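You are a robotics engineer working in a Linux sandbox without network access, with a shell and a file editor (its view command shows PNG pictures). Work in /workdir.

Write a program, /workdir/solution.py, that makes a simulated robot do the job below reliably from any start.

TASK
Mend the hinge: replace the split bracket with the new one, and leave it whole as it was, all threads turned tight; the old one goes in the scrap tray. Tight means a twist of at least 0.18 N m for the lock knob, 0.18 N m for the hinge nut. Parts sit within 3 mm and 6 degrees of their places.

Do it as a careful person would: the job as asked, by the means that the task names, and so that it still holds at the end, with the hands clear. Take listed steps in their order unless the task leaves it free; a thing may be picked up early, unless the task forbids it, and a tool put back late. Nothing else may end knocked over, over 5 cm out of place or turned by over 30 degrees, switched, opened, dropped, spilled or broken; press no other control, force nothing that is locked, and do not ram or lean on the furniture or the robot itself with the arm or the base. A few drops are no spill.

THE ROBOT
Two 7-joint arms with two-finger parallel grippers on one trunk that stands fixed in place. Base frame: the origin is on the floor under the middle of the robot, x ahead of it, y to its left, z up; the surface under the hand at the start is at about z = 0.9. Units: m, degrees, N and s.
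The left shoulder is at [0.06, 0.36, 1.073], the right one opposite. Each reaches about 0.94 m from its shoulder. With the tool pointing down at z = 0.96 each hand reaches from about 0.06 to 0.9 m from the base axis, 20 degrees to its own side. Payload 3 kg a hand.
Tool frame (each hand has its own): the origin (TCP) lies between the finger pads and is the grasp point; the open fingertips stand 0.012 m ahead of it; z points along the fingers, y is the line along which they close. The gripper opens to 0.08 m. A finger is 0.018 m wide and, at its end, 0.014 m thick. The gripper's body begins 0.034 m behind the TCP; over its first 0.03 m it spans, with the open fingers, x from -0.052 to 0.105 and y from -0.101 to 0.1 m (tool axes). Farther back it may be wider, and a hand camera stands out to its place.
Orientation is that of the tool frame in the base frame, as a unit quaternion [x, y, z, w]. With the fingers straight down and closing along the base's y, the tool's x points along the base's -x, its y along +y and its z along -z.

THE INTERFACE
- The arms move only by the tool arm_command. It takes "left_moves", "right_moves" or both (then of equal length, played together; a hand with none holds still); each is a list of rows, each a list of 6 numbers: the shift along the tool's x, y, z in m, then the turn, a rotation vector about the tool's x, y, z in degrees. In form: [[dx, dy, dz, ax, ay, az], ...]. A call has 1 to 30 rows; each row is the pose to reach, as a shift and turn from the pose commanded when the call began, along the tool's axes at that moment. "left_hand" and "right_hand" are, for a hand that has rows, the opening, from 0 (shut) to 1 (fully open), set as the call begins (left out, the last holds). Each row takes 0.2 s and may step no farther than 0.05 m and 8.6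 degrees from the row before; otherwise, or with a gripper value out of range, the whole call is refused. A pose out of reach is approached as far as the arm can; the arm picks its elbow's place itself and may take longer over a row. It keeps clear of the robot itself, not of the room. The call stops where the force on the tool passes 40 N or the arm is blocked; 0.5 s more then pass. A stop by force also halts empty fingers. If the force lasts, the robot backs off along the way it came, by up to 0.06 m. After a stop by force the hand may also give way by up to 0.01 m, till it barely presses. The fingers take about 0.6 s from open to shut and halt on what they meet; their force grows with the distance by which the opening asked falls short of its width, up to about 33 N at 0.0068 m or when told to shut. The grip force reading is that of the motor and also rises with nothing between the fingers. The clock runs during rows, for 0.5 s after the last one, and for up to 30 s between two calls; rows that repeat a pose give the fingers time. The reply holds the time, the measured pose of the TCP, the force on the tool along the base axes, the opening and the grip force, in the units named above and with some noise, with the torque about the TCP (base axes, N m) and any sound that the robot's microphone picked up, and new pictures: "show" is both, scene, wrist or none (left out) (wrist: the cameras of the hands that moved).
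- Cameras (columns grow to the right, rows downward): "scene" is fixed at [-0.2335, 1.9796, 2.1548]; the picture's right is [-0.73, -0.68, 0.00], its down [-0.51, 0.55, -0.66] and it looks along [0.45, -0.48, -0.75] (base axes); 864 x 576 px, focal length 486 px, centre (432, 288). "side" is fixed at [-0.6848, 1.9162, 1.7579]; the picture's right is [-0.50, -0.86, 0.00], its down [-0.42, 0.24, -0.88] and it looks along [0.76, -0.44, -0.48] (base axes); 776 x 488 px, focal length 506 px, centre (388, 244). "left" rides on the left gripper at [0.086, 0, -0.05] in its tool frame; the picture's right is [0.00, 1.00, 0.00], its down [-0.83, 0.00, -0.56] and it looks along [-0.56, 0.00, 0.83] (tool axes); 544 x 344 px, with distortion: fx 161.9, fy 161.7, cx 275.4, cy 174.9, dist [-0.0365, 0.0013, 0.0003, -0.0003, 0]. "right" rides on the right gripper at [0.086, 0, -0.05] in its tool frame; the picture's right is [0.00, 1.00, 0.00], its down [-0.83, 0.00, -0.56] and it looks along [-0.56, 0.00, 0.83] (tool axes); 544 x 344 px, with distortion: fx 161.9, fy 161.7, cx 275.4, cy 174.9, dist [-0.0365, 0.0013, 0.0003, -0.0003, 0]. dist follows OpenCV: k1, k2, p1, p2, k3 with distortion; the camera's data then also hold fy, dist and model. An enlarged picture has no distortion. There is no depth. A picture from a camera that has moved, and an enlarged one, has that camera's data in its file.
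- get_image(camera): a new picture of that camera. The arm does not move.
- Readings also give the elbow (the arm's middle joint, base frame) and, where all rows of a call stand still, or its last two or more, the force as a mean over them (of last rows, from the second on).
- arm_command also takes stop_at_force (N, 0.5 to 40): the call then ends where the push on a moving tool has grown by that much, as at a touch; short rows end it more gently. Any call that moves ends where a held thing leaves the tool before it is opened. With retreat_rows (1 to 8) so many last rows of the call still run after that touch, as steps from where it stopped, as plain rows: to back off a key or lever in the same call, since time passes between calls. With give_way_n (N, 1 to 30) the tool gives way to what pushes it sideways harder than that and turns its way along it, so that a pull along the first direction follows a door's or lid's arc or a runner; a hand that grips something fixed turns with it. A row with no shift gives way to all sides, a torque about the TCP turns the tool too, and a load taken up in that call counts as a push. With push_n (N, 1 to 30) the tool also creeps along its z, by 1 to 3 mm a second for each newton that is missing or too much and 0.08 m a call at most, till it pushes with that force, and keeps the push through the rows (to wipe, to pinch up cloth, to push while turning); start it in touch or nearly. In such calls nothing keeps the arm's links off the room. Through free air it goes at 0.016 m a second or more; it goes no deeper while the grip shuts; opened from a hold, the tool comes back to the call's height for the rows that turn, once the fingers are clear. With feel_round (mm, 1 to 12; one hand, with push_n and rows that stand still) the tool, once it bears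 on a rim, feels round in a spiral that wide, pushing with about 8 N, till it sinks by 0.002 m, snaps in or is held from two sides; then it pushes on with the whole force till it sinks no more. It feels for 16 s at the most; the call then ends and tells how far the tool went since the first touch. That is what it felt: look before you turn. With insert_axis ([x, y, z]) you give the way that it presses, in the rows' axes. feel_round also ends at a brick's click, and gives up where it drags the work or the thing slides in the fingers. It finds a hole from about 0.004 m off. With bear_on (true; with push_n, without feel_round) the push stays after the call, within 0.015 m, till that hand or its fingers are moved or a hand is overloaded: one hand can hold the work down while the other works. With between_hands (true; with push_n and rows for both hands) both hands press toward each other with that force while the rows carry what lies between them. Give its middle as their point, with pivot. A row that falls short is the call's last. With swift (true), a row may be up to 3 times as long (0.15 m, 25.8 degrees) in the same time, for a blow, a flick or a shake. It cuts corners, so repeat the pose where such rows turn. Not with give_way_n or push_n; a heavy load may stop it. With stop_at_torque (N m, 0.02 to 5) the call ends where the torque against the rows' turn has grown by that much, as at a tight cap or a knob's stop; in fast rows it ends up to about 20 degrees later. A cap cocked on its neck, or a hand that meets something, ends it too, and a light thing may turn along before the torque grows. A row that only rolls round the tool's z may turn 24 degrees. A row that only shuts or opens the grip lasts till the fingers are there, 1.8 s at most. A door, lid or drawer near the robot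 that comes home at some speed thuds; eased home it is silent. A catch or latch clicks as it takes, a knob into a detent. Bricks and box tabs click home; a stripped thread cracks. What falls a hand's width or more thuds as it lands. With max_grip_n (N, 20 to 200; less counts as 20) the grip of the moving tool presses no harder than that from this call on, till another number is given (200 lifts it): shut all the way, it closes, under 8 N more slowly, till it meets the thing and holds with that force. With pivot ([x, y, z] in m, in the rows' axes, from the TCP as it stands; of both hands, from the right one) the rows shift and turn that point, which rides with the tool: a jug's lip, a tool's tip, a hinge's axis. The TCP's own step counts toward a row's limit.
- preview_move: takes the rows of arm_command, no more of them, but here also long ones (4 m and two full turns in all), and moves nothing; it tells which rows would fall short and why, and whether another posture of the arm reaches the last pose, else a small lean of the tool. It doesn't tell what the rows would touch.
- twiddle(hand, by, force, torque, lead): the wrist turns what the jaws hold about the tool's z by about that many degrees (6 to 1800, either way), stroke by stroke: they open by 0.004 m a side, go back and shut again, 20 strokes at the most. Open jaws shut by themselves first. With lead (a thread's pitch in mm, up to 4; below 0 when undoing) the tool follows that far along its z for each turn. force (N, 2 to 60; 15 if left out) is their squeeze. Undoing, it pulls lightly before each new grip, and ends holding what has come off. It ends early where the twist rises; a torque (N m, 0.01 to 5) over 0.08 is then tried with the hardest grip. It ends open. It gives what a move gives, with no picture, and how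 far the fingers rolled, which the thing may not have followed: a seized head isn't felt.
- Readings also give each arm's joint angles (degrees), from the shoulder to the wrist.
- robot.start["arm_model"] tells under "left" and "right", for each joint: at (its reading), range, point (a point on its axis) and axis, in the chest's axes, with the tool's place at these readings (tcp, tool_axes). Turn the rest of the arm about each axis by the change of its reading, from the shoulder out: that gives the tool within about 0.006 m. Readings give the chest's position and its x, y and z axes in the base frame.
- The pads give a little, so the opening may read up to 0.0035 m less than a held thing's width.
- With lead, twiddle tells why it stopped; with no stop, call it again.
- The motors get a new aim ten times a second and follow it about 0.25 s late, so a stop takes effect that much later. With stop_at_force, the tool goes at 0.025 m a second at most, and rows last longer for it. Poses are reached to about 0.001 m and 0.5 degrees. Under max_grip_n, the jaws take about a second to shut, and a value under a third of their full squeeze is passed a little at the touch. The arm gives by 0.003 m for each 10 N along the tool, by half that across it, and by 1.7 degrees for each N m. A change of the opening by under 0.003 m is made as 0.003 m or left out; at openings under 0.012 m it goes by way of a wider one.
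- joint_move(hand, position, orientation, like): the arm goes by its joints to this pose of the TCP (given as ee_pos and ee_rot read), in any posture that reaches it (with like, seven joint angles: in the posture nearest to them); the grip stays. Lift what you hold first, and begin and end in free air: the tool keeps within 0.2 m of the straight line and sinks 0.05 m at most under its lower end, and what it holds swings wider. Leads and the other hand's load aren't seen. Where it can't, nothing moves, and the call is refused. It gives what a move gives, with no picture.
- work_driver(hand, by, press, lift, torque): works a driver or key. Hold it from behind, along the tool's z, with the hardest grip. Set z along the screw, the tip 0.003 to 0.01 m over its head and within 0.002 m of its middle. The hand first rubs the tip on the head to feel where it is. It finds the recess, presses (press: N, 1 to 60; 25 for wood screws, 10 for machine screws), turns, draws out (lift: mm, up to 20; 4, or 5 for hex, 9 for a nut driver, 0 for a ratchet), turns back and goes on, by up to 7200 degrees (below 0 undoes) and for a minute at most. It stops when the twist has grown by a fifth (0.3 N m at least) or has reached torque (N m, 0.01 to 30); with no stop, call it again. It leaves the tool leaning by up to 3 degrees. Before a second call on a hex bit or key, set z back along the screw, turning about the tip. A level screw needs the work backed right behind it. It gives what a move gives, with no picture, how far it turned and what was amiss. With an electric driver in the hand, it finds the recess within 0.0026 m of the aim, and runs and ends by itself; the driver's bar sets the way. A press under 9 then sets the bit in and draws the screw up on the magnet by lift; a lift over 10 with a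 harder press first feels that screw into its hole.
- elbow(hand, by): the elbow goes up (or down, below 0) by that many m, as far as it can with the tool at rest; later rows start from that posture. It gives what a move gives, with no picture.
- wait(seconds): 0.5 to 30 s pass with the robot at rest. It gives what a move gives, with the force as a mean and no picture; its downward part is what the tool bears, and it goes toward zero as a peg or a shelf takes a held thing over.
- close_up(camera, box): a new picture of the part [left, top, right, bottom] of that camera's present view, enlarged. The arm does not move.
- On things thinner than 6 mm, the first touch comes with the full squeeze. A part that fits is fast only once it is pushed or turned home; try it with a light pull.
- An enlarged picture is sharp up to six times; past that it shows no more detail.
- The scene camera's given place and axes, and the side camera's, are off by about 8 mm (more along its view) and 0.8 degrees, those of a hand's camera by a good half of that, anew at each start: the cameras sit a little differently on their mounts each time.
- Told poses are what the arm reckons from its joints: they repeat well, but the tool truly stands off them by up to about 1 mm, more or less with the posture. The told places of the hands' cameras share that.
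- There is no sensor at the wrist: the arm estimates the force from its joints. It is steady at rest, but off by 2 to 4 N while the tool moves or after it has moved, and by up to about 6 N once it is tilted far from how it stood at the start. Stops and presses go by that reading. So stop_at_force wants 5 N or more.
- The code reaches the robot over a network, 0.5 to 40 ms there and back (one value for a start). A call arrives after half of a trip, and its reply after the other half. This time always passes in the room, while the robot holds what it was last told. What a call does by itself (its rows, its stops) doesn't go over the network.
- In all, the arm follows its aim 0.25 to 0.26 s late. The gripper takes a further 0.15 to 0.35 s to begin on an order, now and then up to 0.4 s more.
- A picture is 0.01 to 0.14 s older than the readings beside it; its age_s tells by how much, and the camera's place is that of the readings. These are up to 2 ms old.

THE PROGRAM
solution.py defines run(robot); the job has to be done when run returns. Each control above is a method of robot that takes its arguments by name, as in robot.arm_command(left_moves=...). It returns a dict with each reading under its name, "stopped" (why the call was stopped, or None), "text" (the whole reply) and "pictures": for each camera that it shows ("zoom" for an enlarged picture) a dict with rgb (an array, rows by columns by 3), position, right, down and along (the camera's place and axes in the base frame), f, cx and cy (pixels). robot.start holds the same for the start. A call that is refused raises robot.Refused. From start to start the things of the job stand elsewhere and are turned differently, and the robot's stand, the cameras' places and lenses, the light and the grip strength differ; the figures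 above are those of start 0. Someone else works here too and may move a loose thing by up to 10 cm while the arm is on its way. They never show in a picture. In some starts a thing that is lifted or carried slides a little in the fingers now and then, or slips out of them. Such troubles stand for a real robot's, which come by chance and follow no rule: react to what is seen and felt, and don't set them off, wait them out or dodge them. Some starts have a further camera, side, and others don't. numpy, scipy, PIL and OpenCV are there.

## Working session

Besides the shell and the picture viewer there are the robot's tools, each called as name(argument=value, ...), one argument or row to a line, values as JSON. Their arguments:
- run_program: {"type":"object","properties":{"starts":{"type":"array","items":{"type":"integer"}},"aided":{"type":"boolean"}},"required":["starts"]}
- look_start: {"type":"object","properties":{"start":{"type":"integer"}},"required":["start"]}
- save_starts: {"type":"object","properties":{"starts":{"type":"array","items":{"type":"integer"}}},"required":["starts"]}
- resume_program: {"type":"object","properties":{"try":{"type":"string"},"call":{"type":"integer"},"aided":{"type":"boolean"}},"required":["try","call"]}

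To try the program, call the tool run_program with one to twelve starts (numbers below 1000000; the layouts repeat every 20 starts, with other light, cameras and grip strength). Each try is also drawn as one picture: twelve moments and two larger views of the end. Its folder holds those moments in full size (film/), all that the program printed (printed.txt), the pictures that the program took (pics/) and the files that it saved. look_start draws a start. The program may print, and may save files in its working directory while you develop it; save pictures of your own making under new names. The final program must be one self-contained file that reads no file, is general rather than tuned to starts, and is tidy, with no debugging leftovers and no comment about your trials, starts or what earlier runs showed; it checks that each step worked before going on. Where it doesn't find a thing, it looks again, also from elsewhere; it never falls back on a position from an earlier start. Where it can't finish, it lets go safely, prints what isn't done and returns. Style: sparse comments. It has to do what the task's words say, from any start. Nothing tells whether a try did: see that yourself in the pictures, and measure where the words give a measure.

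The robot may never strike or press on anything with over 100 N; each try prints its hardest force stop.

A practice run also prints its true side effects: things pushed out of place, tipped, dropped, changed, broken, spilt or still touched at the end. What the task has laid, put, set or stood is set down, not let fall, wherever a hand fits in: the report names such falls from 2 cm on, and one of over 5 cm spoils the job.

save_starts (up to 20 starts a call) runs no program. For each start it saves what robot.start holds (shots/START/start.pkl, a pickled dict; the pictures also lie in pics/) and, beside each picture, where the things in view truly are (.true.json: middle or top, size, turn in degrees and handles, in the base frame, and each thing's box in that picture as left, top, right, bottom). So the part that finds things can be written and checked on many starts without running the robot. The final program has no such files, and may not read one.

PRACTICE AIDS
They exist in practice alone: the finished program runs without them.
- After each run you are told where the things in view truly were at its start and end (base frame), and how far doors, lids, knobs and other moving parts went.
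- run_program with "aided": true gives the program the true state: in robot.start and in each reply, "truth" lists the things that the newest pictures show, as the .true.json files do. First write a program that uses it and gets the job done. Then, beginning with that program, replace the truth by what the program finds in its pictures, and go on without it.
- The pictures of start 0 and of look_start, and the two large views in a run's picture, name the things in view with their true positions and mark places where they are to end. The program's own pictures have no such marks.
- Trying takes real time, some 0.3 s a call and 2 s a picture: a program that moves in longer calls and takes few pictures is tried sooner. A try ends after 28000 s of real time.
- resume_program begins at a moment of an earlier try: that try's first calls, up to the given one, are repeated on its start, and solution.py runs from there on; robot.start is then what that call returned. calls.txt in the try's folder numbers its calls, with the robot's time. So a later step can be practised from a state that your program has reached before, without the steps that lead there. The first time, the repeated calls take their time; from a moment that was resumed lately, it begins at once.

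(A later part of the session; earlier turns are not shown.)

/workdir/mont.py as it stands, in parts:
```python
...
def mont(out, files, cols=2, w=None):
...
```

```bash
cd /workdir; cat > ds.py <<'EOF'
import pickle,cv2,numpy as np,glob
def load(d):
    out=[]
    with open(d+'/data.pkl','rb') as f:
        while True:
            try: e=pickle.load(f)
            except EOFError: break
            out.append(e)
    return out
def pic(e):
    p=dict(e['pic']); p['rgb']=cv2.imdecode(p['rgb'],1); return p
def sheet(out,es,cols=4,w=400,gamma=1):
    from mont import mont
    ims=[]
    for e in es:
        im=pic(e)['rgb'][...,::-1].copy() if isinstance(e,dict) else e
        if gamma!=1: im=(255*(im/255.)**gamma).astype('u1')
        if isinstance(e,dict): cv2.putText(im,e['tag']+' '+e['arm'][0],(4,20),0,0.7,(0,255,0),2)
        ims.append(im)
    mont(out,ims,cols,w)
EOF
python3 -c "
from ds import *
D=load('runs/007_start9'); print(len(D)); print([ (i,e['tag']) for i,e in enumerate(D) if e['tag'].startswith('studs')])
sheet('v/a.png',[e for e in D if e['tag'].startswith('studs')][:6],3,544)
sheet('v/b.png',[e for e in D if e['tag'].split()[0] in('pre','over') and e['tag'].split()[1] not in ('nutA',)][:28],4,400)
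"
```

```text
121
[(29, 'studs cheek'), (37, 'studs spacer'), (51, 'studs ring'), (59, 'studs old'), (69, 'studs bare'), (119, 'studs end')]
```

View /workdir/v/a.png

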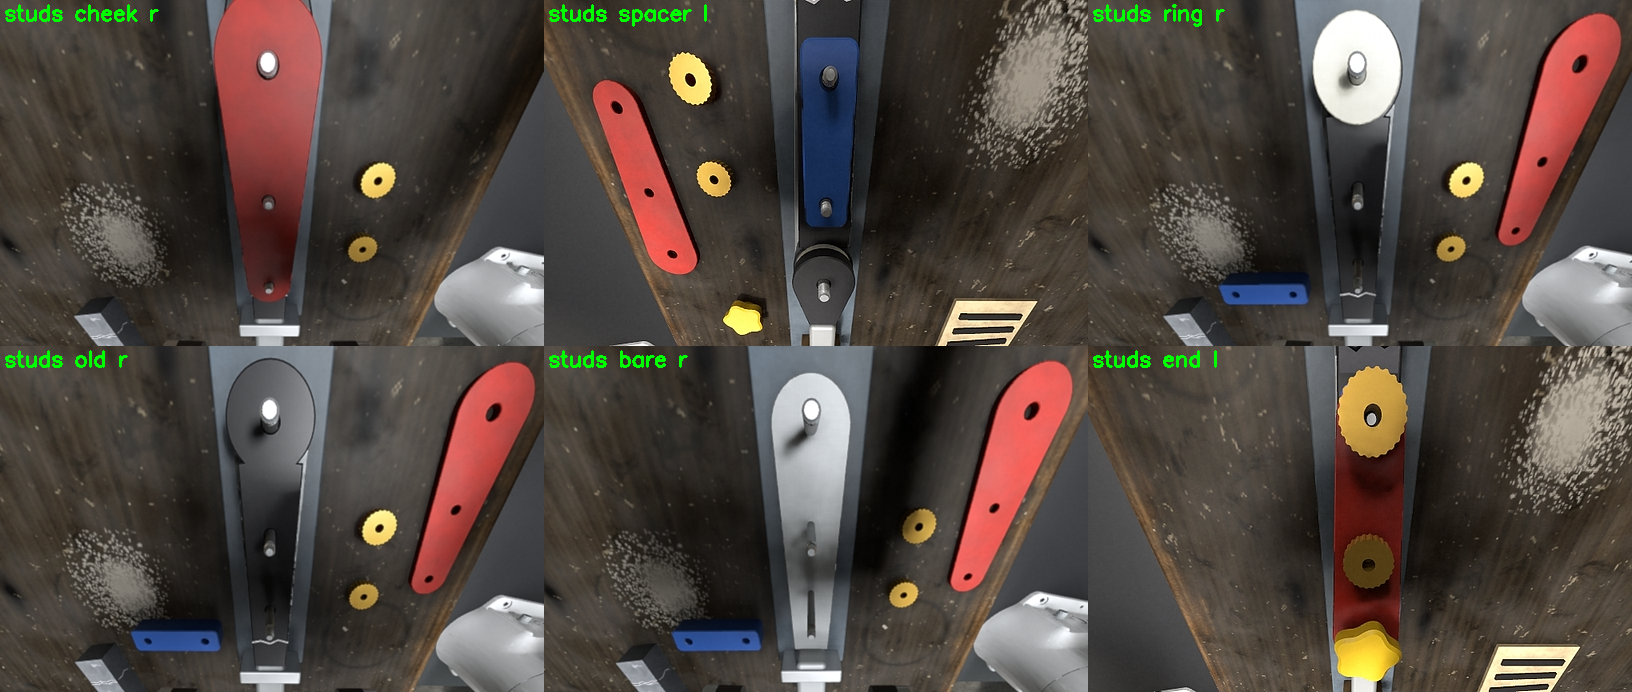

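View /workdir/v/b.png

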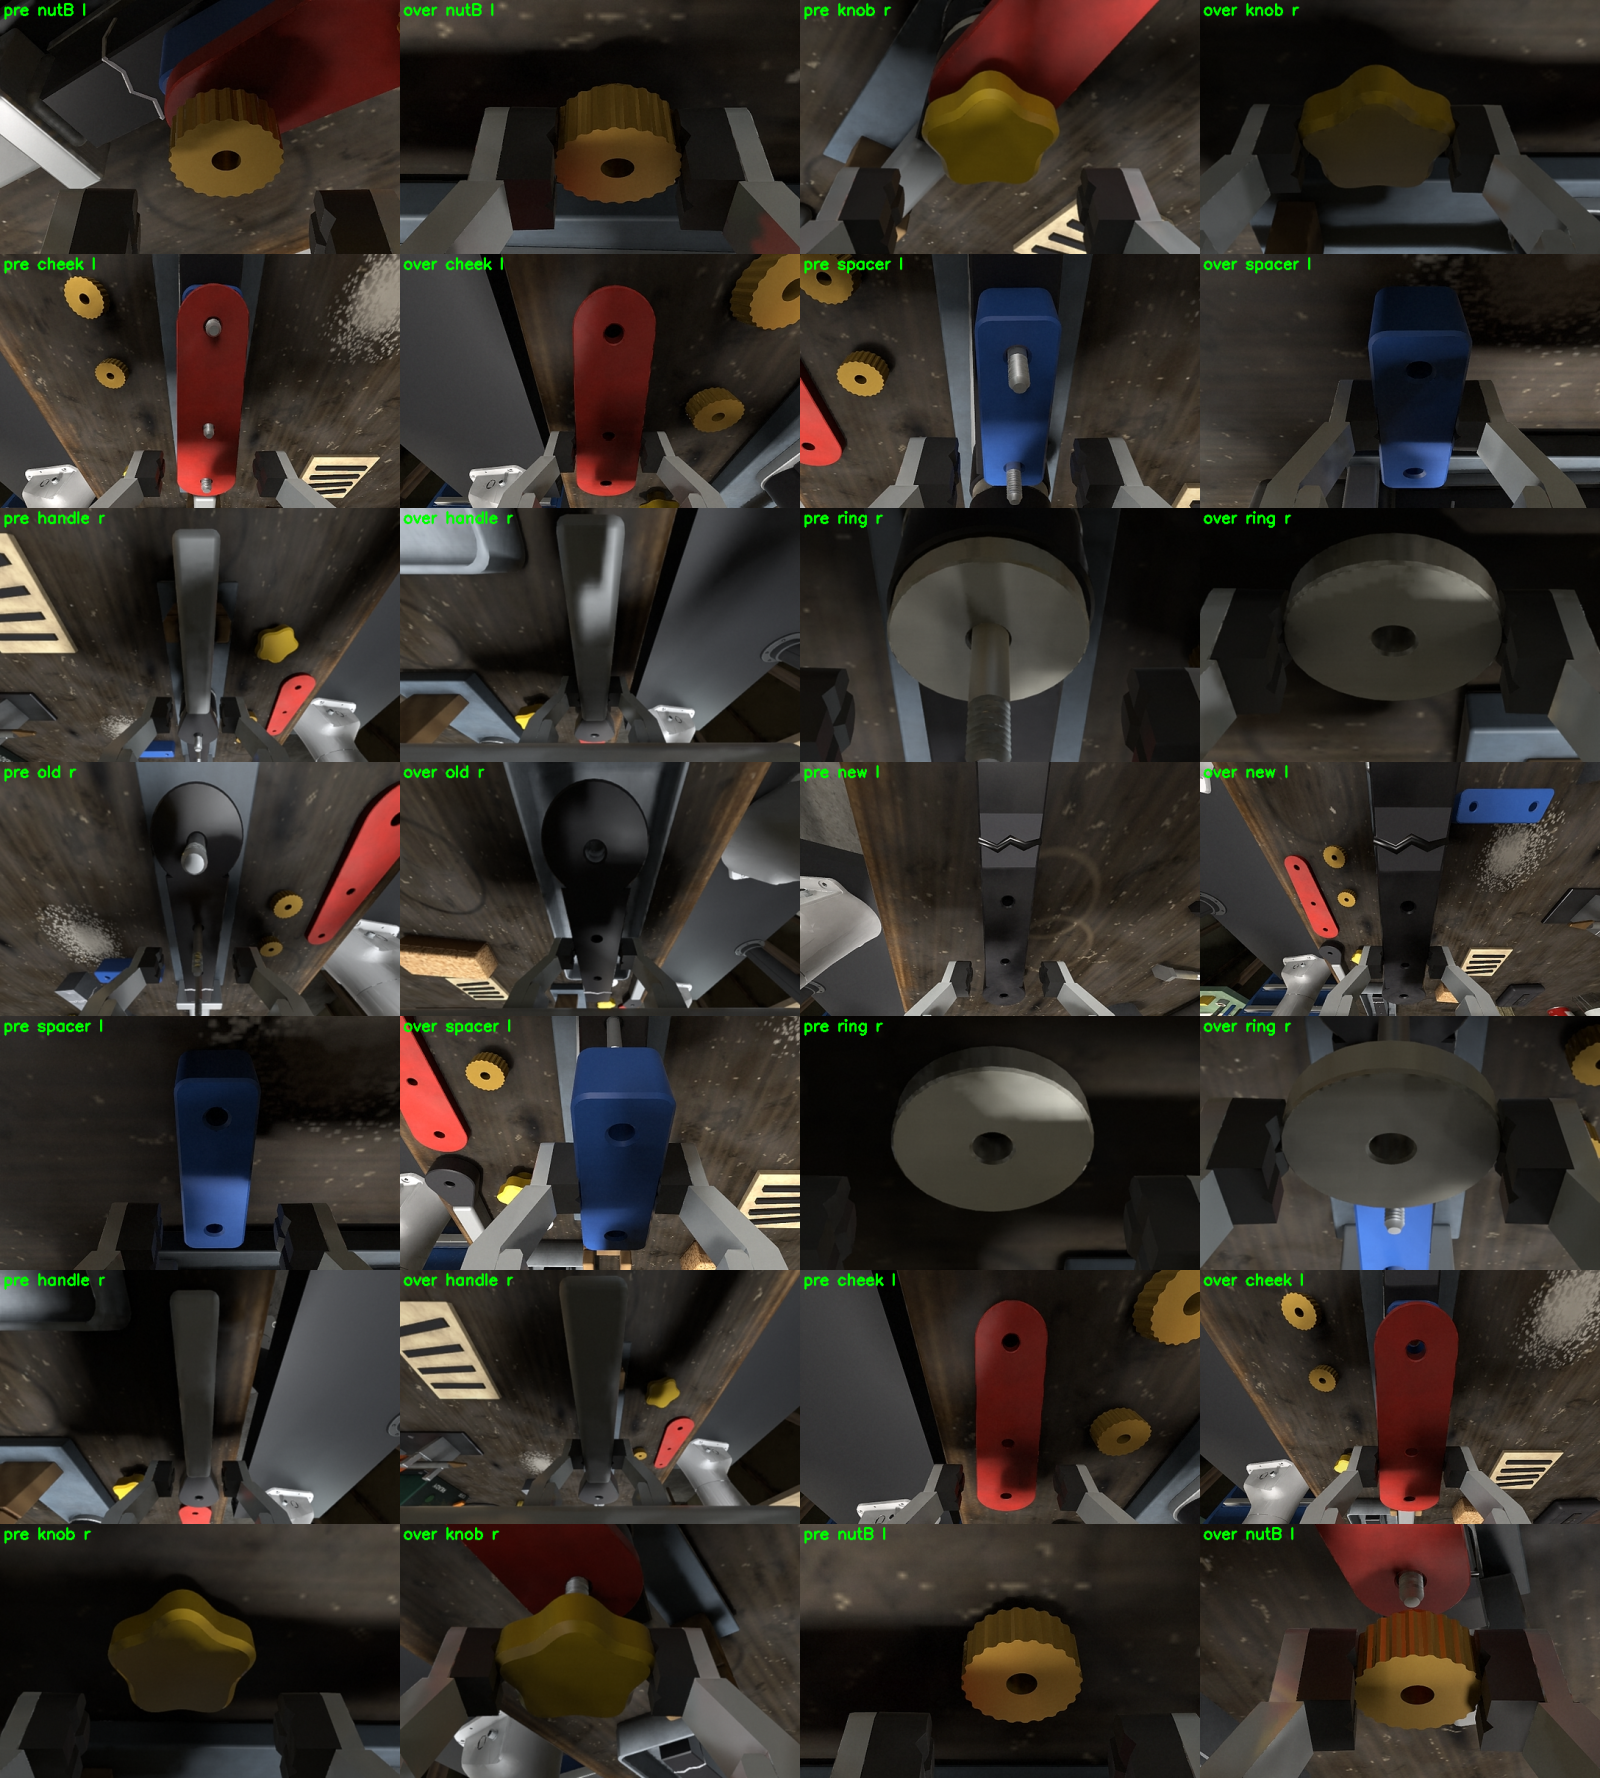

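```bash
cd /workdir; ls; cat aided1.py; cat ds.py; cat mont.py; cat bird0.py
```

```text
aided1.py
all.txt
bird0.py
body.py
ds.py
lib0.py
mont.py
pics
runs
shots
solution.py
start0
v
import time, pickle
import numpy as np, cv2
from scipy.spatial.transform import Rotation as Rot

DOWN = np.diag([-1.0, 1.0, -1.0])
def Rz(d): return Rot.from_euler('z', d, degrees=True).as_matrix()
def Ry(d): return Rot.from_euler('y', d, degrees=True).as_matrix()
def Rx(d): return Rot.from_euler('x', d, degrees=True).as_matrix()
def wrap(a): return (a + 180) % 360 - 180
T0 = time.time()
LOG = open('log.txt', 'w', buffering=1)
def log(*a): print('%4.0f' % (time.time()-T0), *a, file=LOG)
DATA = open('data.pkl', 'wb')
CAM_P = np.array([0.086, 0, -0.05]); CAM_R = np.array([[0, 1, 0], [-0.8266, 0, -0.5628], [-0.5628, 0, 0.8266]]).T
np.set_printoptions(precision=4, suppress=True)

class Arm:
    def __init__(s, robot, name):
        s.r, s.n = robot, name
        s.side = 1 if name == 'left' else -1
        s.sh = np.array([0.06, 0.36*s.side])
        s.yaw = 0
        s.read(robot.start); s.sync()
    def read(s, o):
        s.last = o
        s.p = np.array(o[s.n+'_ee_pos'], float); s.R = Rot.from_quat(o[s.n+'_ee_rot']).as_matrix()
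        s.w = o[s.n+'_grip_width']
        return o
    def sync(s):
        s.ap, s.aR = s.p.copy(), s.R.copy()
        s.yaw += wrap(np.degrees(np.arctan2(-s.R[1,0], -s.R[0,0])) - s.yaw)
    def brief(s, tag):
        o = s.last; n = s.n
        extra = [l for l in o['text'].split('\n') if not l.startswith(('left_', 'right_', 'chest', 'time_s', 'left joints', 'right joints'))]
        log(n[0], tag, 't', o['time_s'], 'p', o[n+'_ee_pos'], 'yaw %.1f' % s.yaw, 'F', o[n+'_force'], 'M', o[n+'_moment'][2], 'w', s.w, o[n+'_grip_force'], 'j', [o[n+'_joint angles'][i] for i in (0,3,6)], extra or '')
    def cmd(s, rows, **kw):
        if 'hand' in kw: kw[s.n+'_hand'] = kw.pop('hand')/0.08
        j7 = s.last[s.n+'_joint angles'][6]
        o = s.read(s.r.arm_command(**{s.n+'_moves': [list(map(float, r)) for r in rows]}, **kw))
        if o['stopped'] or 'out of reach' in o['text']:
            s.yaw += s.side*(o[s.n+'_joint angles'][6]-j7)
            s.sync(); s.brief('STOP'); return False
        r = np.array(rows[-1], float)
        s.ap = s.ap + s.aR @ r[:3]; s.aR = s.aR @ Rot.from_rotvec(r[3:], degrees=True).as_matrix()
        s.yaw -= r[5]; s.yaw += wrap(np.degrees(np.arctan2(-s.aR[1,0], -s.aR[0,0])) - s.yaw)
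        return True
    def az(s, p): return np.degrees(np.arctan2(p[1]-s.sh[1], p[0]-s.sh[0]))
    def mid(s, p): return s.az(p) - 45*s.side
    def branch(s, p, yaw): return s.mid(p) + wrap(yaw - s.mid(p))
    def go(s, p=None, yaw=None, tilt=np.eye(3), step=0.045, hold=1, fine=False, **kw):
        p = s.ap if p is None else np.array(p, float); yaw = s.yaw if yaw is None else yaw
        k = max(1, int(np.ceil(abs(yaw-s.yaw)/150)))
        p0, y0 = s.ap.copy(), s.yaw
        for j in range(1, k+1):
            pj = p0 + (p-p0)*j/k; R = Rz(y0+(yaw-y0)*j/k) @ tilt @ DOWN
            d = s.aR.T @ (pj - s.ap); w = Rot.from_matrix(s.aR.T @ R).as_rotvec(degrees=True)
            n = max(1, int(np.ceil(max(np.linalg.norm(d)/step, np.linalg.norm(w)/(18 if np.linalg.norm(w[:2]) < 3 else 8)))))
            n = min(n, 28)
            rows = [np.r_[d, w]*(i+1)/n for i in range(n)]
            if j == k: rows += [rows[-1]]*hold
            if not s.cmd(rows, **dict(kw, **({'swift': True} if np.linalg.norm(w)/n > 8.3 else {}))): return False
        if fine:
            for _ in range(2):
                if np.linalg.norm(s.p-p) < 0.0004 and np.degrees(Rot.from_matrix(s.R.T@R).magnitude()) < 0.25: break
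                if _ == 0: s.cmd([[0]*6]); 
                s.sync()
                d = s.aR.T @ (p - s.ap); w = Rot.from_matrix(s.aR.T @ R).as_rotvec(degrees=True)
                s.cmd([np.r_[d, w]]*2)
        return True
    def grip(s, w, **kw): return s.cmd([[0]*6], hand=w, **kw)
    def stroke(s, p, by, w, **kw):
        d = s.aR.T @ (p - s.ap); n = int(np.ceil(abs(by)/24 - 1e-6))
        return s.cmd([[0]*6] + [[*(d*(i+1)/n), 0, 0, by*(i+1)/n] for i in range(n)], hand=w, **kw)
    def snap(s, tag, pts=None):
        if pts is None:
            o = s.r.get_image(camera=s.n); pic = o['pictures'][s.n]
        else:
            q = (np.array(pts) - (s.p + s.R @ CAM_P)) @ (s.R @ CAM_R)
            q = q[q[:, 2] > 0.01]
            xy = q[:, :2]/q[:, 2:]; r = np.minimum((xy**2).sum(1, keepdims=True), 5)
            uv = xy*(1-0.0365*r+0.0013*r*r)*161.9 + [275.4, 174.9]
            lo = np.clip(uv.min(0)-8, 0, [500, 300]); hi = np.clip(uv.max(0)+8, lo+40, [544, 344])
            o = s.r.close_up(camera=s.n, box=[int(v) for v in (*lo, *hi)]); pic = o['pictures']['zoom']
        tr = o['truth']
        d = dict(pic); d['rgb'] = cv2.imencode('.png', pic['rgb'])[1]
        pickle.dump(dict(tag=tag, arm=s.n, pic=d, truth=tr, p=s.p, R=s.R, w=s.w, t=s.last['time_s']), DATA); DATA.flush()
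        return tr

# name: truth name, origin offset along yaw, s range, half width, height, seat z, seat s, grasp s, tcp above bottom, opening
P = dict(
 nutB=('hinge nut', 0, (-.013,.013), .013, .016, .978, .116, 0, .018, .035),
 nutA=('hinge nut', 0, (-.013,.013), .013, .016, .978, .058, 0, .018, .035),
 knob=('lock knob', -.0015, (-.022,.022), .022, .023, .978, 0, 0, .023, .050),
 cheek=('hinge cheek', .054, (-.023,.131), .023, .008, .970, 0, .048, .013, .052),
 spacer=('spacer block', 0, (-.043,.043), .013, .022, .948, .087, 0, .018, .038),
 handle=('handle arm', -.0735, (-.17,.023), .023, .020, .953, 0, -.075, .014, .034),
 ring=('friction ring', 0, (-.022,.022), .022, .008, .948, 0, 0, .013, .054),
 old=('split bracket', .077, (-.024,.178), .024, .028, .920, 0, .07, .0335, .05),
 new=('bracket', .077, (-.024,.178), .024, .028, .920, 0, .07, .0335, .05))

def box(k, pos, th, m=0.006):
    _, _, (a, b), hw, h = P[k][:5]
    return np.array([pos + Rz(th) @ [x, y, z] for x in (a-m, b+m) for y in (-hw-m, hw+m) for z in (0, h)])

class Job:
    def __init__(s, robot):
        s.r = robot; s.L = Arm(robot, 'left'); s.R = Arm(robot, 'right'); s.cur = None
        tr = robot.start['truth']
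        sp = [t for t in tr if t['name'] == 'spacer block'][0]['centre']
        s.K = np.array([sp[0], sp[1]-0.087, 0])
        s.pose = {k: s.seat(k) for k in P}
        s.pose['new'] = s.pick_truth('new', tr, None)
    def seat(s, k): return s.K + [0, P[k][6], P[k][5]], 90.0
    def pick_truth(s, k, tr, near):
        c = [t for t in tr if t['name'] == P[k][0]]
        if not c: return None
        if near is not None: c.sort(key=lambda t: np.linalg.norm(np.array(t['centre'])-near))
        t = c[0]; a = np.radians(t['yaw'])
        log('   truth', k, t['centre'], t['yaw'], t['tilt'], t['foot_top_z'])
        return np.array(t['centre']) + [P[k][1]*np.cos(a), P[k][1]*np.sin(a), -P[k][4]/2], wrap(t['yaw']+180)
    def use(s, A):
        B = s.R if A is s.L else s.L
        if s.cur is not A:
            B.go([B.p[0], B.p[1], max(B.p[2], 1.1)], hold=0)
            q = np.array([0.36, 0.52*B.side, 1.2]); B.go(q, B.mid(q)+30*B.side, hold=0)
        s.cur = A
    def travel(s, A, p, yaw, z=1.05, **kw):
        z = max(z, p[2])
        if A.ap[2] < z - 0.002: A.go([A.ap[0], A.ap[1], z], hold=0)
        if p[2] < z - 0.002: A.go([p[0], p[1], z], yaw, hold=0)
        return A.go(p, yaw, **kw)
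    def calib(s, A):
        s.use(A)
        c = s.K + [0, 0.058, 0.994]
        pts = [c + [x, y, 0] for x in (-.03, .03) for y in (-.085, .08)]
        m = round(A.mid(c)/90)*90
        for dy, d, h, tl in ((0, .04, .09, 0), (0, .0, .13, 0), (0, .12, .06, -20), (90, .05, .08, 0), (-90, .05, .08, 0), (-90, -.0, .11, 0)):
            yaw = dy if True else 0
            yaw = {0: 0, 90: -90*A.side, -90: -180*A.side}[dy]
            Rm = Rz(yaw) @ Ry(tl) @ DOWN
            p = c + Rz(yaw) @ [-d, 0, h+0.05] - Rm @ CAM_P
            A.go(p, yaw, tilt=Ry(tl), hold=2); A.brief('calib'); A.snap('calib', pts)
    def grasp_pose(s, A, k, yaw=None):
        pos, th = s.pose[k]
        g = pos + Rz(th) @ [P[k][7], 0, P[k][8]]
        if yaw is None: yaw = A.branch(g, th if A is s.R else th+180)
        return g, yaw
    def look(s, A, k, yaw):
        for _ in range(4):
            pos, th = s.pose[k]
            g, y = s.grasp_pose(A, k, yaw(th) if yaw else None)
            s.travel(A, [g[0], g[1], 1.06], y, hold=2)
            tr = A.snap('look ' + k, box(k, pos, th, 0.05))
            t = s.pick_truth(k, tr, pos)
            if t is None or np.linalg.norm(t[0][:2]-pos[:2]) > 0.02:
                t = s.pick_truth(k, A.snap('wide ' + k), pos)
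            if t is None: raise RuntimeError('lost ' + k)
            if np.linalg.norm(t[0]-pos) > 0.004: log('MOVED', k, pos, t[0]); s.pose[k] = t; continue
            if pos[2] < 0.91: s.pose[k] = pos, th = t
            g, y = s.grasp_pose(A, k, yaw(th) if yaw else None)
            A.go([g[0], g[1], pos[2]+P[k][4]+0.025], y, hand=P[k][9], fine=True)
            t = s.pick_truth(k, A.snap('pre ' + k, box(k, pos, th)), pos)
            if t is not None and np.linalg.norm(t[0]-pos) < 0.004: return g, y
            log('MOVED late', k)
            if t is not None: s.pose[k] = t
        raise RuntimeError('restless ' + k)
    def inhand(s, A, k, tag):
        d, dth = s.held
        pos = A.p + Rz(A.yaw) @ d; th = A.yaw + dth
        t = s.pick_truth(k, A.snap(tag + ' ' + k, box(k, pos, th)), pos)
        if t is None: log('NOT SEEN in hand', k, A.w); return
        e = Rz(-A.yaw) @ (t[0]-pos)
        log('   in hand', k, tag, e, wrap(t[1]-th), A.w)
        if np.linalg.norm(e) > 0.02: raise RuntimeError('dropped ' + k)
        if np.linalg.norm(e) > 0.0018: s.held = Rz(-A.yaw) @ (t[0]-A.p), wrap(t[1]-A.yaw)
    def pick(s, A, k, yaw=None):
        s.use(A)
        g, y = s.look(A, k, yaw)
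        A.go(g, y, stop_at_force=8); A.brief('at ' + k)
        A.grip(0); A.brief('grip ' + k)
        pos, th = s.pose[k]
        s.held = Rz(-y) @ (pos - A.p), wrap(th - y)
        s.inhand(A, k, 'grip')
        top = 0.99 + P[k][8]
        if pos[2] > 0.91: A.go([g[0], g[1], top], stop_at_force=15)
        else: A.go([g[0], g[1], g[2]+0.03])
        A.brief('lifted ' + k); s.inhand(A, k, 'lift')
    def tool_for(s, A, pos, th):
        d, dth = s.held
        y = A.branch(pos, th - dth)
        return pos - Rz(y) @ d, y
    def put(s, A, k, pos, th, over, release=True):
        g, y = s.tool_for(A, pos, th)
        s.travel(A, g + [0, 0, over], y, z=1.008+P[k][8], fine=True); A.brief('over ' + k)
        s.inhand(A, k, 'over')
        g, y = s.tool_for(A, pos, th)
        A.go(g + [0, 0, over], y, fine=True)
        A.go(g - [0, 0, 0.0015], y, stop_at_force=7); A.brief('down ' + k); log('   short by', A.p[2]-g[2])
        if A.p[2]-g[2] > 0.003:
            s.inhand(A, k, 'stuck'); raise RuntimeError('stuck ' + k)
        if not release: return
        A.grip(P[k][9]); A.brief('open ' + k)
        s.pose[k] = pos, th
        A.go([g[0], g[1], max(g[2]+0.02, pos[2]+P[k][4]+0.025)], hold=2); A.sync()
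        s.pick_truth(k, A.snap('after ' + k, box(k, pos, th)), pos)
    def studs(s, A, tag):
        pts = [s.K + [x, y, z] for x in (-.03, .03) for y in (-.03, .145) for z in (.94, .99)]
        y = -90*A.side
        s.travel(A, s.K + [0, 0.058-0.04*A.side, 1.06], y, hold=2); A.snap('studs ' + tag, pts)
        A.snap('wide studs ' + tag)
    def ends(s, A, k, c):
        m = A.mid(c)
        if k == 'knob': m = 18 + round((m-18)/36)*36
        return m - 144, m + 144
    def unscrew(s, A, k):
        s.use(A)
        lo, hi = s.ends(A, k, s.pose[k][0])
        g, y = s.look(A, k, lambda th: lo)
        A.go(g, y, stop_at_force=8); A.brief('at ' + k)
        adv = (0.00125 if k == 'knob' else 0.001)*0.8
        for i in range(12):
            z0 = A.p[2]
            pull = 0.002 if (i+1)*adv > 0.0048 else 0
            A.stroke(g + [0, 0, (i+1)*adv + pull], -288, 0); A.brief('undo %d rise %.4f' % (i, A.p[2]-z0))
            if pull and A.p[2]-z0 > adv + 0.0008:
                z1 = A.p[2]; A.go(A.ap + [0, 0, 0.003], hold=0); A.brief('pull')
                if A.p[2]-z1 > 0.002: break
            A.stroke(g + [0, 0, (i+1)*adv], 288, P[k][9])
        s.held = np.array([0, 0, -P[k][8]]), 0
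        A.go([g[0], g[1], 1.008+P[k][8]]); 
        t = s.pick_truth(k, A.snap('lift ' + k, box(k, A.p - [0, 0, P[k][8]], 0)), A.p)
        s.held = s.held[0], wrap(t[1]-A.yaw)
    def screw(s, A, k):
        def yaw(th): return A.branch(s.pose[k][0], 0 if k != 'knob' else wrap(10*th)/10)
        s.pick(A, k, yaw)
        c, _ = s.seat(k)
        m = A.mid(c); hi = m + 144
        s.put(A, k, c + [0, 0, 0.006], hi + s.held[1], 0.008, release=False)
        adv = (0.00125 if k == 'knob' else 0.001)*0.8
        g = A.ap.copy(); z = A.p[2]; turned = 0
        for i in range(12):
            y0 = A.yaw; z0 = A.p[2]
            z -= adv
            kw = dict(stop_at_torque=0.35) if (i+1)*adv > 0.0048 else {}
            ok = A.stroke(np.r_[g[:2] if i == 0 else c[:2], z - (0.001 if i == 0 else 0)], 288, 0, **kw); A.brief('on %d sink %.4f' % (i, z0-A.p[2]))
            if i == 0:
                z1 = A.p[2]; A.go(np.r_[A.ap[:2], z+0.002], hold=0); A.brief('pull test %.4f' % (A.p[2]-z1))
            if not ok:
                M = [A.last[A.n+'_moment'][2]]
                for j in range(4):
                    A.cmd([[0,0,0,0,0,3]]); M.append(A.last[A.n+'_moment'][2])
                A.grip(P[k][9]); b = A.last[A.n+'_moment'][2]
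                log('   twist', M, b)
                if np.median(M[-3:]) - b > 0.22: break
                z += adv*(1-(y0-A.yaw)/288)
            A.stroke(np.r_[c[:2], z], -(hi-A.yaw), P[k][9])
        A.go(np.r_[c[:2], 1.04], hold=2); A.sync()
        s.pick_truth(k, A.snap('after ' + k, box(k, c, 0)), c)
    def park(s, A, k, x, y, th):
        if th is None: th = s.held[1]
        s.put(A, k, s.K + [x, y, 0.9], th, 0.012)
    def run(s):
        L, R = s.L, s.R
        s.calib(R); s.calib(L)
        for y in (0.25, 0.45):
            L.go(s.K + [-0.05, y, 1.15], 0, hold=2); L.snap('survey')
        s.unscrew(L, 'nutB'); s.park(L, 'nutB', -0.085, 0.12, None)
        s.unscrew(L, 'nutA'); s.park(L, 'nutA', -0.085, 0.06, None)
        s.unscrew(R, 'knob'); s.park(R, 'knob', -0.085, -0.085, None)
        s.studs(R, 'cheek')
        s.pick(L, 'cheek'); s.park(L, 'cheek', -0.145, -0.01, 90)
        s.studs(L, 'spacer')
        s.pick(L, 'spacer'); s.park(L, 'spacer', 0.095, 0.17, 0)
        s.pick(R, 'handle'); s.park(R, 'handle', -0.15, -0.07, 90)
        s.studs(R, 'ring')
        s.pick(R, 'ring'); s.park(R, 'ring', -0.085, -0.165, 0)
        s.studs(R, 'old')
        R.go(s.K + [-0.1, -0.35, 1.13], 0, hold=2); tr = R.snap('tray'); R.snap('tray', [s.K + [-0.065+x, -0.35+y, 0.93] for x in (-.07, .07) for y in (-.15, .15)])
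        t = [t for t in tr if t['name'] == 'hinge scrap'][0]; log(t)
        s.pick(R, 'old'); s.put(R, 'old', np.array(t['top']) - [0, 0.077, 0], 90, 0.035)
        s.studs(R, 'bare')
        A = L if s.pose['new'][0][1] > s.K[1] + 0.1 else R
        s.pick(A, 'new'); s.put(A, 'new', *s.seat('new'), 0.07)
        s.pick(L, 'spacer'); s.put(L, 'spacer', *s.seat('spacer'), 0.042)
        s.pick(R, 'ring', lambda th: R.branch(s.pose['ring'][0], 0)); s.put(R, 'ring', *s.seat('ring'), 0.042)
        s.pick(R, 'handle'); s.put(R, 'handle', *s.seat('handle'), 0.037)
        s.pick(L, 'cheek'); s.put(L, 'cheek', *s.seat('cheek'), 0.02)
        s.use(R); s.screw(R, 'knob'); s.use(L); s.screw(L, 'nutA'); s.screw(L, 'nutB')
        s.studs(L, 'end')
def run(robot):
    Job(robot).run()
import pickle,cv2,numpy as np,glob
def load(d):
    out=[]
    with open(d+'/data.pkl','rb') as f:
        while True:
            try: e=pickle.load(f)
            except EOFError: break
            out.append(e)
    return out
def pic(e):
    p=dict(e['pic']); p['rgb']=cv2.imdecode(p['rgb'],1); return p
def sheet(out,es,cols=4,w=400,gamma=1):
    from mont import mont
    ims=[]
    for e in es:
        im=pic(e)['rgb'][...,::-1].copy() if isinstance(e,dict) else e
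        if gamma!=1: im=(255*(im/255.)**gamma).astype('u1')
        if isinstance(e,dict): cv2.putText(im,e['tag']+' '+e['arm'][0],(4,20),0,0.7,(0,255,0),2)
        ims.append(im)
    mont(out,ims,cols,w)
import sys,cv2,numpy as np
def mont(out, files, cols=2, w=None):
    ims=[cv2.imread(f) if isinstance(f,str) else f for f in files]
    if w: ims=[cv2.resize(i,(w,int(i.shape[0]*w/i.shape[1])),interpolation=cv2.INTER_CUBIC if w>i.shape[1] else cv2.INTER_AREA) for i in ims]
    H=max(i.shape[0] for i in ims);W=max(i.shape[1] for i in ims)
    rows=(len(ims)+cols-1)//cols
    a=np.zeros((rows*H,cols*W,3),np.uint8)
    for k,i in enumerate(ims):
        a[k//cols*H:k//cols*H+i.shape[0],k%cols*W:k%cols*W+i.shape[1]]=i
        if isinstance(files[k],str): cv2.putText(a,files[k].split('/')[-1],(k%cols*W+3,k//cols*H+14),0,0.45,(0,255,0),1)
    cv2.imwrite(out,a)
if __name__=='__main__':
    mont(sys.argv[1],sys.argv[4:],int(sys.argv[2]),int(sys.argv[3]) or None)
import pickle,json,glob,cv2,numpy as np
def proj(c,P):
    d=P-c['position']; z=d@c['along']; x=d@c['right']/z; y=d@c['down']/z
    if 'dist' in c:
        k1,k2,p1,p2,k3=c['dist']; r=x*x+y*y; g=1+k1*r+k2*r*r
        x,y=x*g+2*p1*x*y+p2*(r+2*x*x), y*g+p1*(r+2*y*y)+2*p2*x*y
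    u=c['f']*x+c['cx']; v=c.get('fy',c['f'])*y+c['cy']
    u[z<0.01]=-1
    return u,v
acc=[]
rel=[]
for s in range(20):
    d=pickle.load(open(f'shots/{s}/start.pkl','rb'))
    T={}
    for f in glob.glob(f'shots/{s}/pics/*.true.json'):
        for t in json.load(open(f))['things']: T[t['name']]=t
    K=np.array(T['spacer block']['centre'])-[0,0.087,0]
    b=T['bracket']; rel.append((b['centre'][0]-K[0],b['centre'][1]-K[1],b['yaw']))
    yy,xx=np.meshgrid(np.arange(0.75,-0.6,-0.001),np.arange(0.35,-0.3,-0.001))
    P=np.stack([xx+K[0],yy+K[1],xx*0+0.9],-1)
    for n in('left','right'):
        c=d['pictures'][n]; u,v=proj(c,P)
        im=cv2.remap(c['rgb'],u.astype('f4'),v.astype('f4'),1).astype('f4')
        im[(u<0)|(u>543)|(v<0)|(v>225)]=np.nan
        acc.append(im.astype('f2'))
m=np.nan_to_num(np.nanmedian(np.array(acc),0).astype('f4'))
m=(255*(m/255)**0.7).astype('u1')[...,::-1].copy()
px=lambda x,y:(int((0.75-y)*1000),int((0.35-x)*1000))
for x in np.arange(-0.3,0.36,0.1): cv2.line(m,px(x,0.75),px(x,-0.6),(90,90,90)); cv2.putText(m,'%.1f'%x,px(x,0.75),0,0.4,(0,255,255))
for y in np.arange(-0.6,0.76,0.1): cv2.line(m,px(0.35,y),px(-0.3,y),(90,90,90)); cv2.putText(m,'%.1f'%y,px(-0.29,y),0,0.4,(0,255,255))
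for i,(x,y,a) in enumerate(rel):
    e=0.101*np.array([np.cos(np.radians(a)),np.sin(np.radians(a))])
    cv2.arrowedLine(m,px(x-e[0],y-e[1]),px(x+e[0],y+e[1]),(0,255,0),1,tipLength=0.05); cv2.putText(m,str(i),px(x+e[0],y+e[1]),0,0.4,(0,255,0))
cv2.imwrite('v/a.png',m)
```

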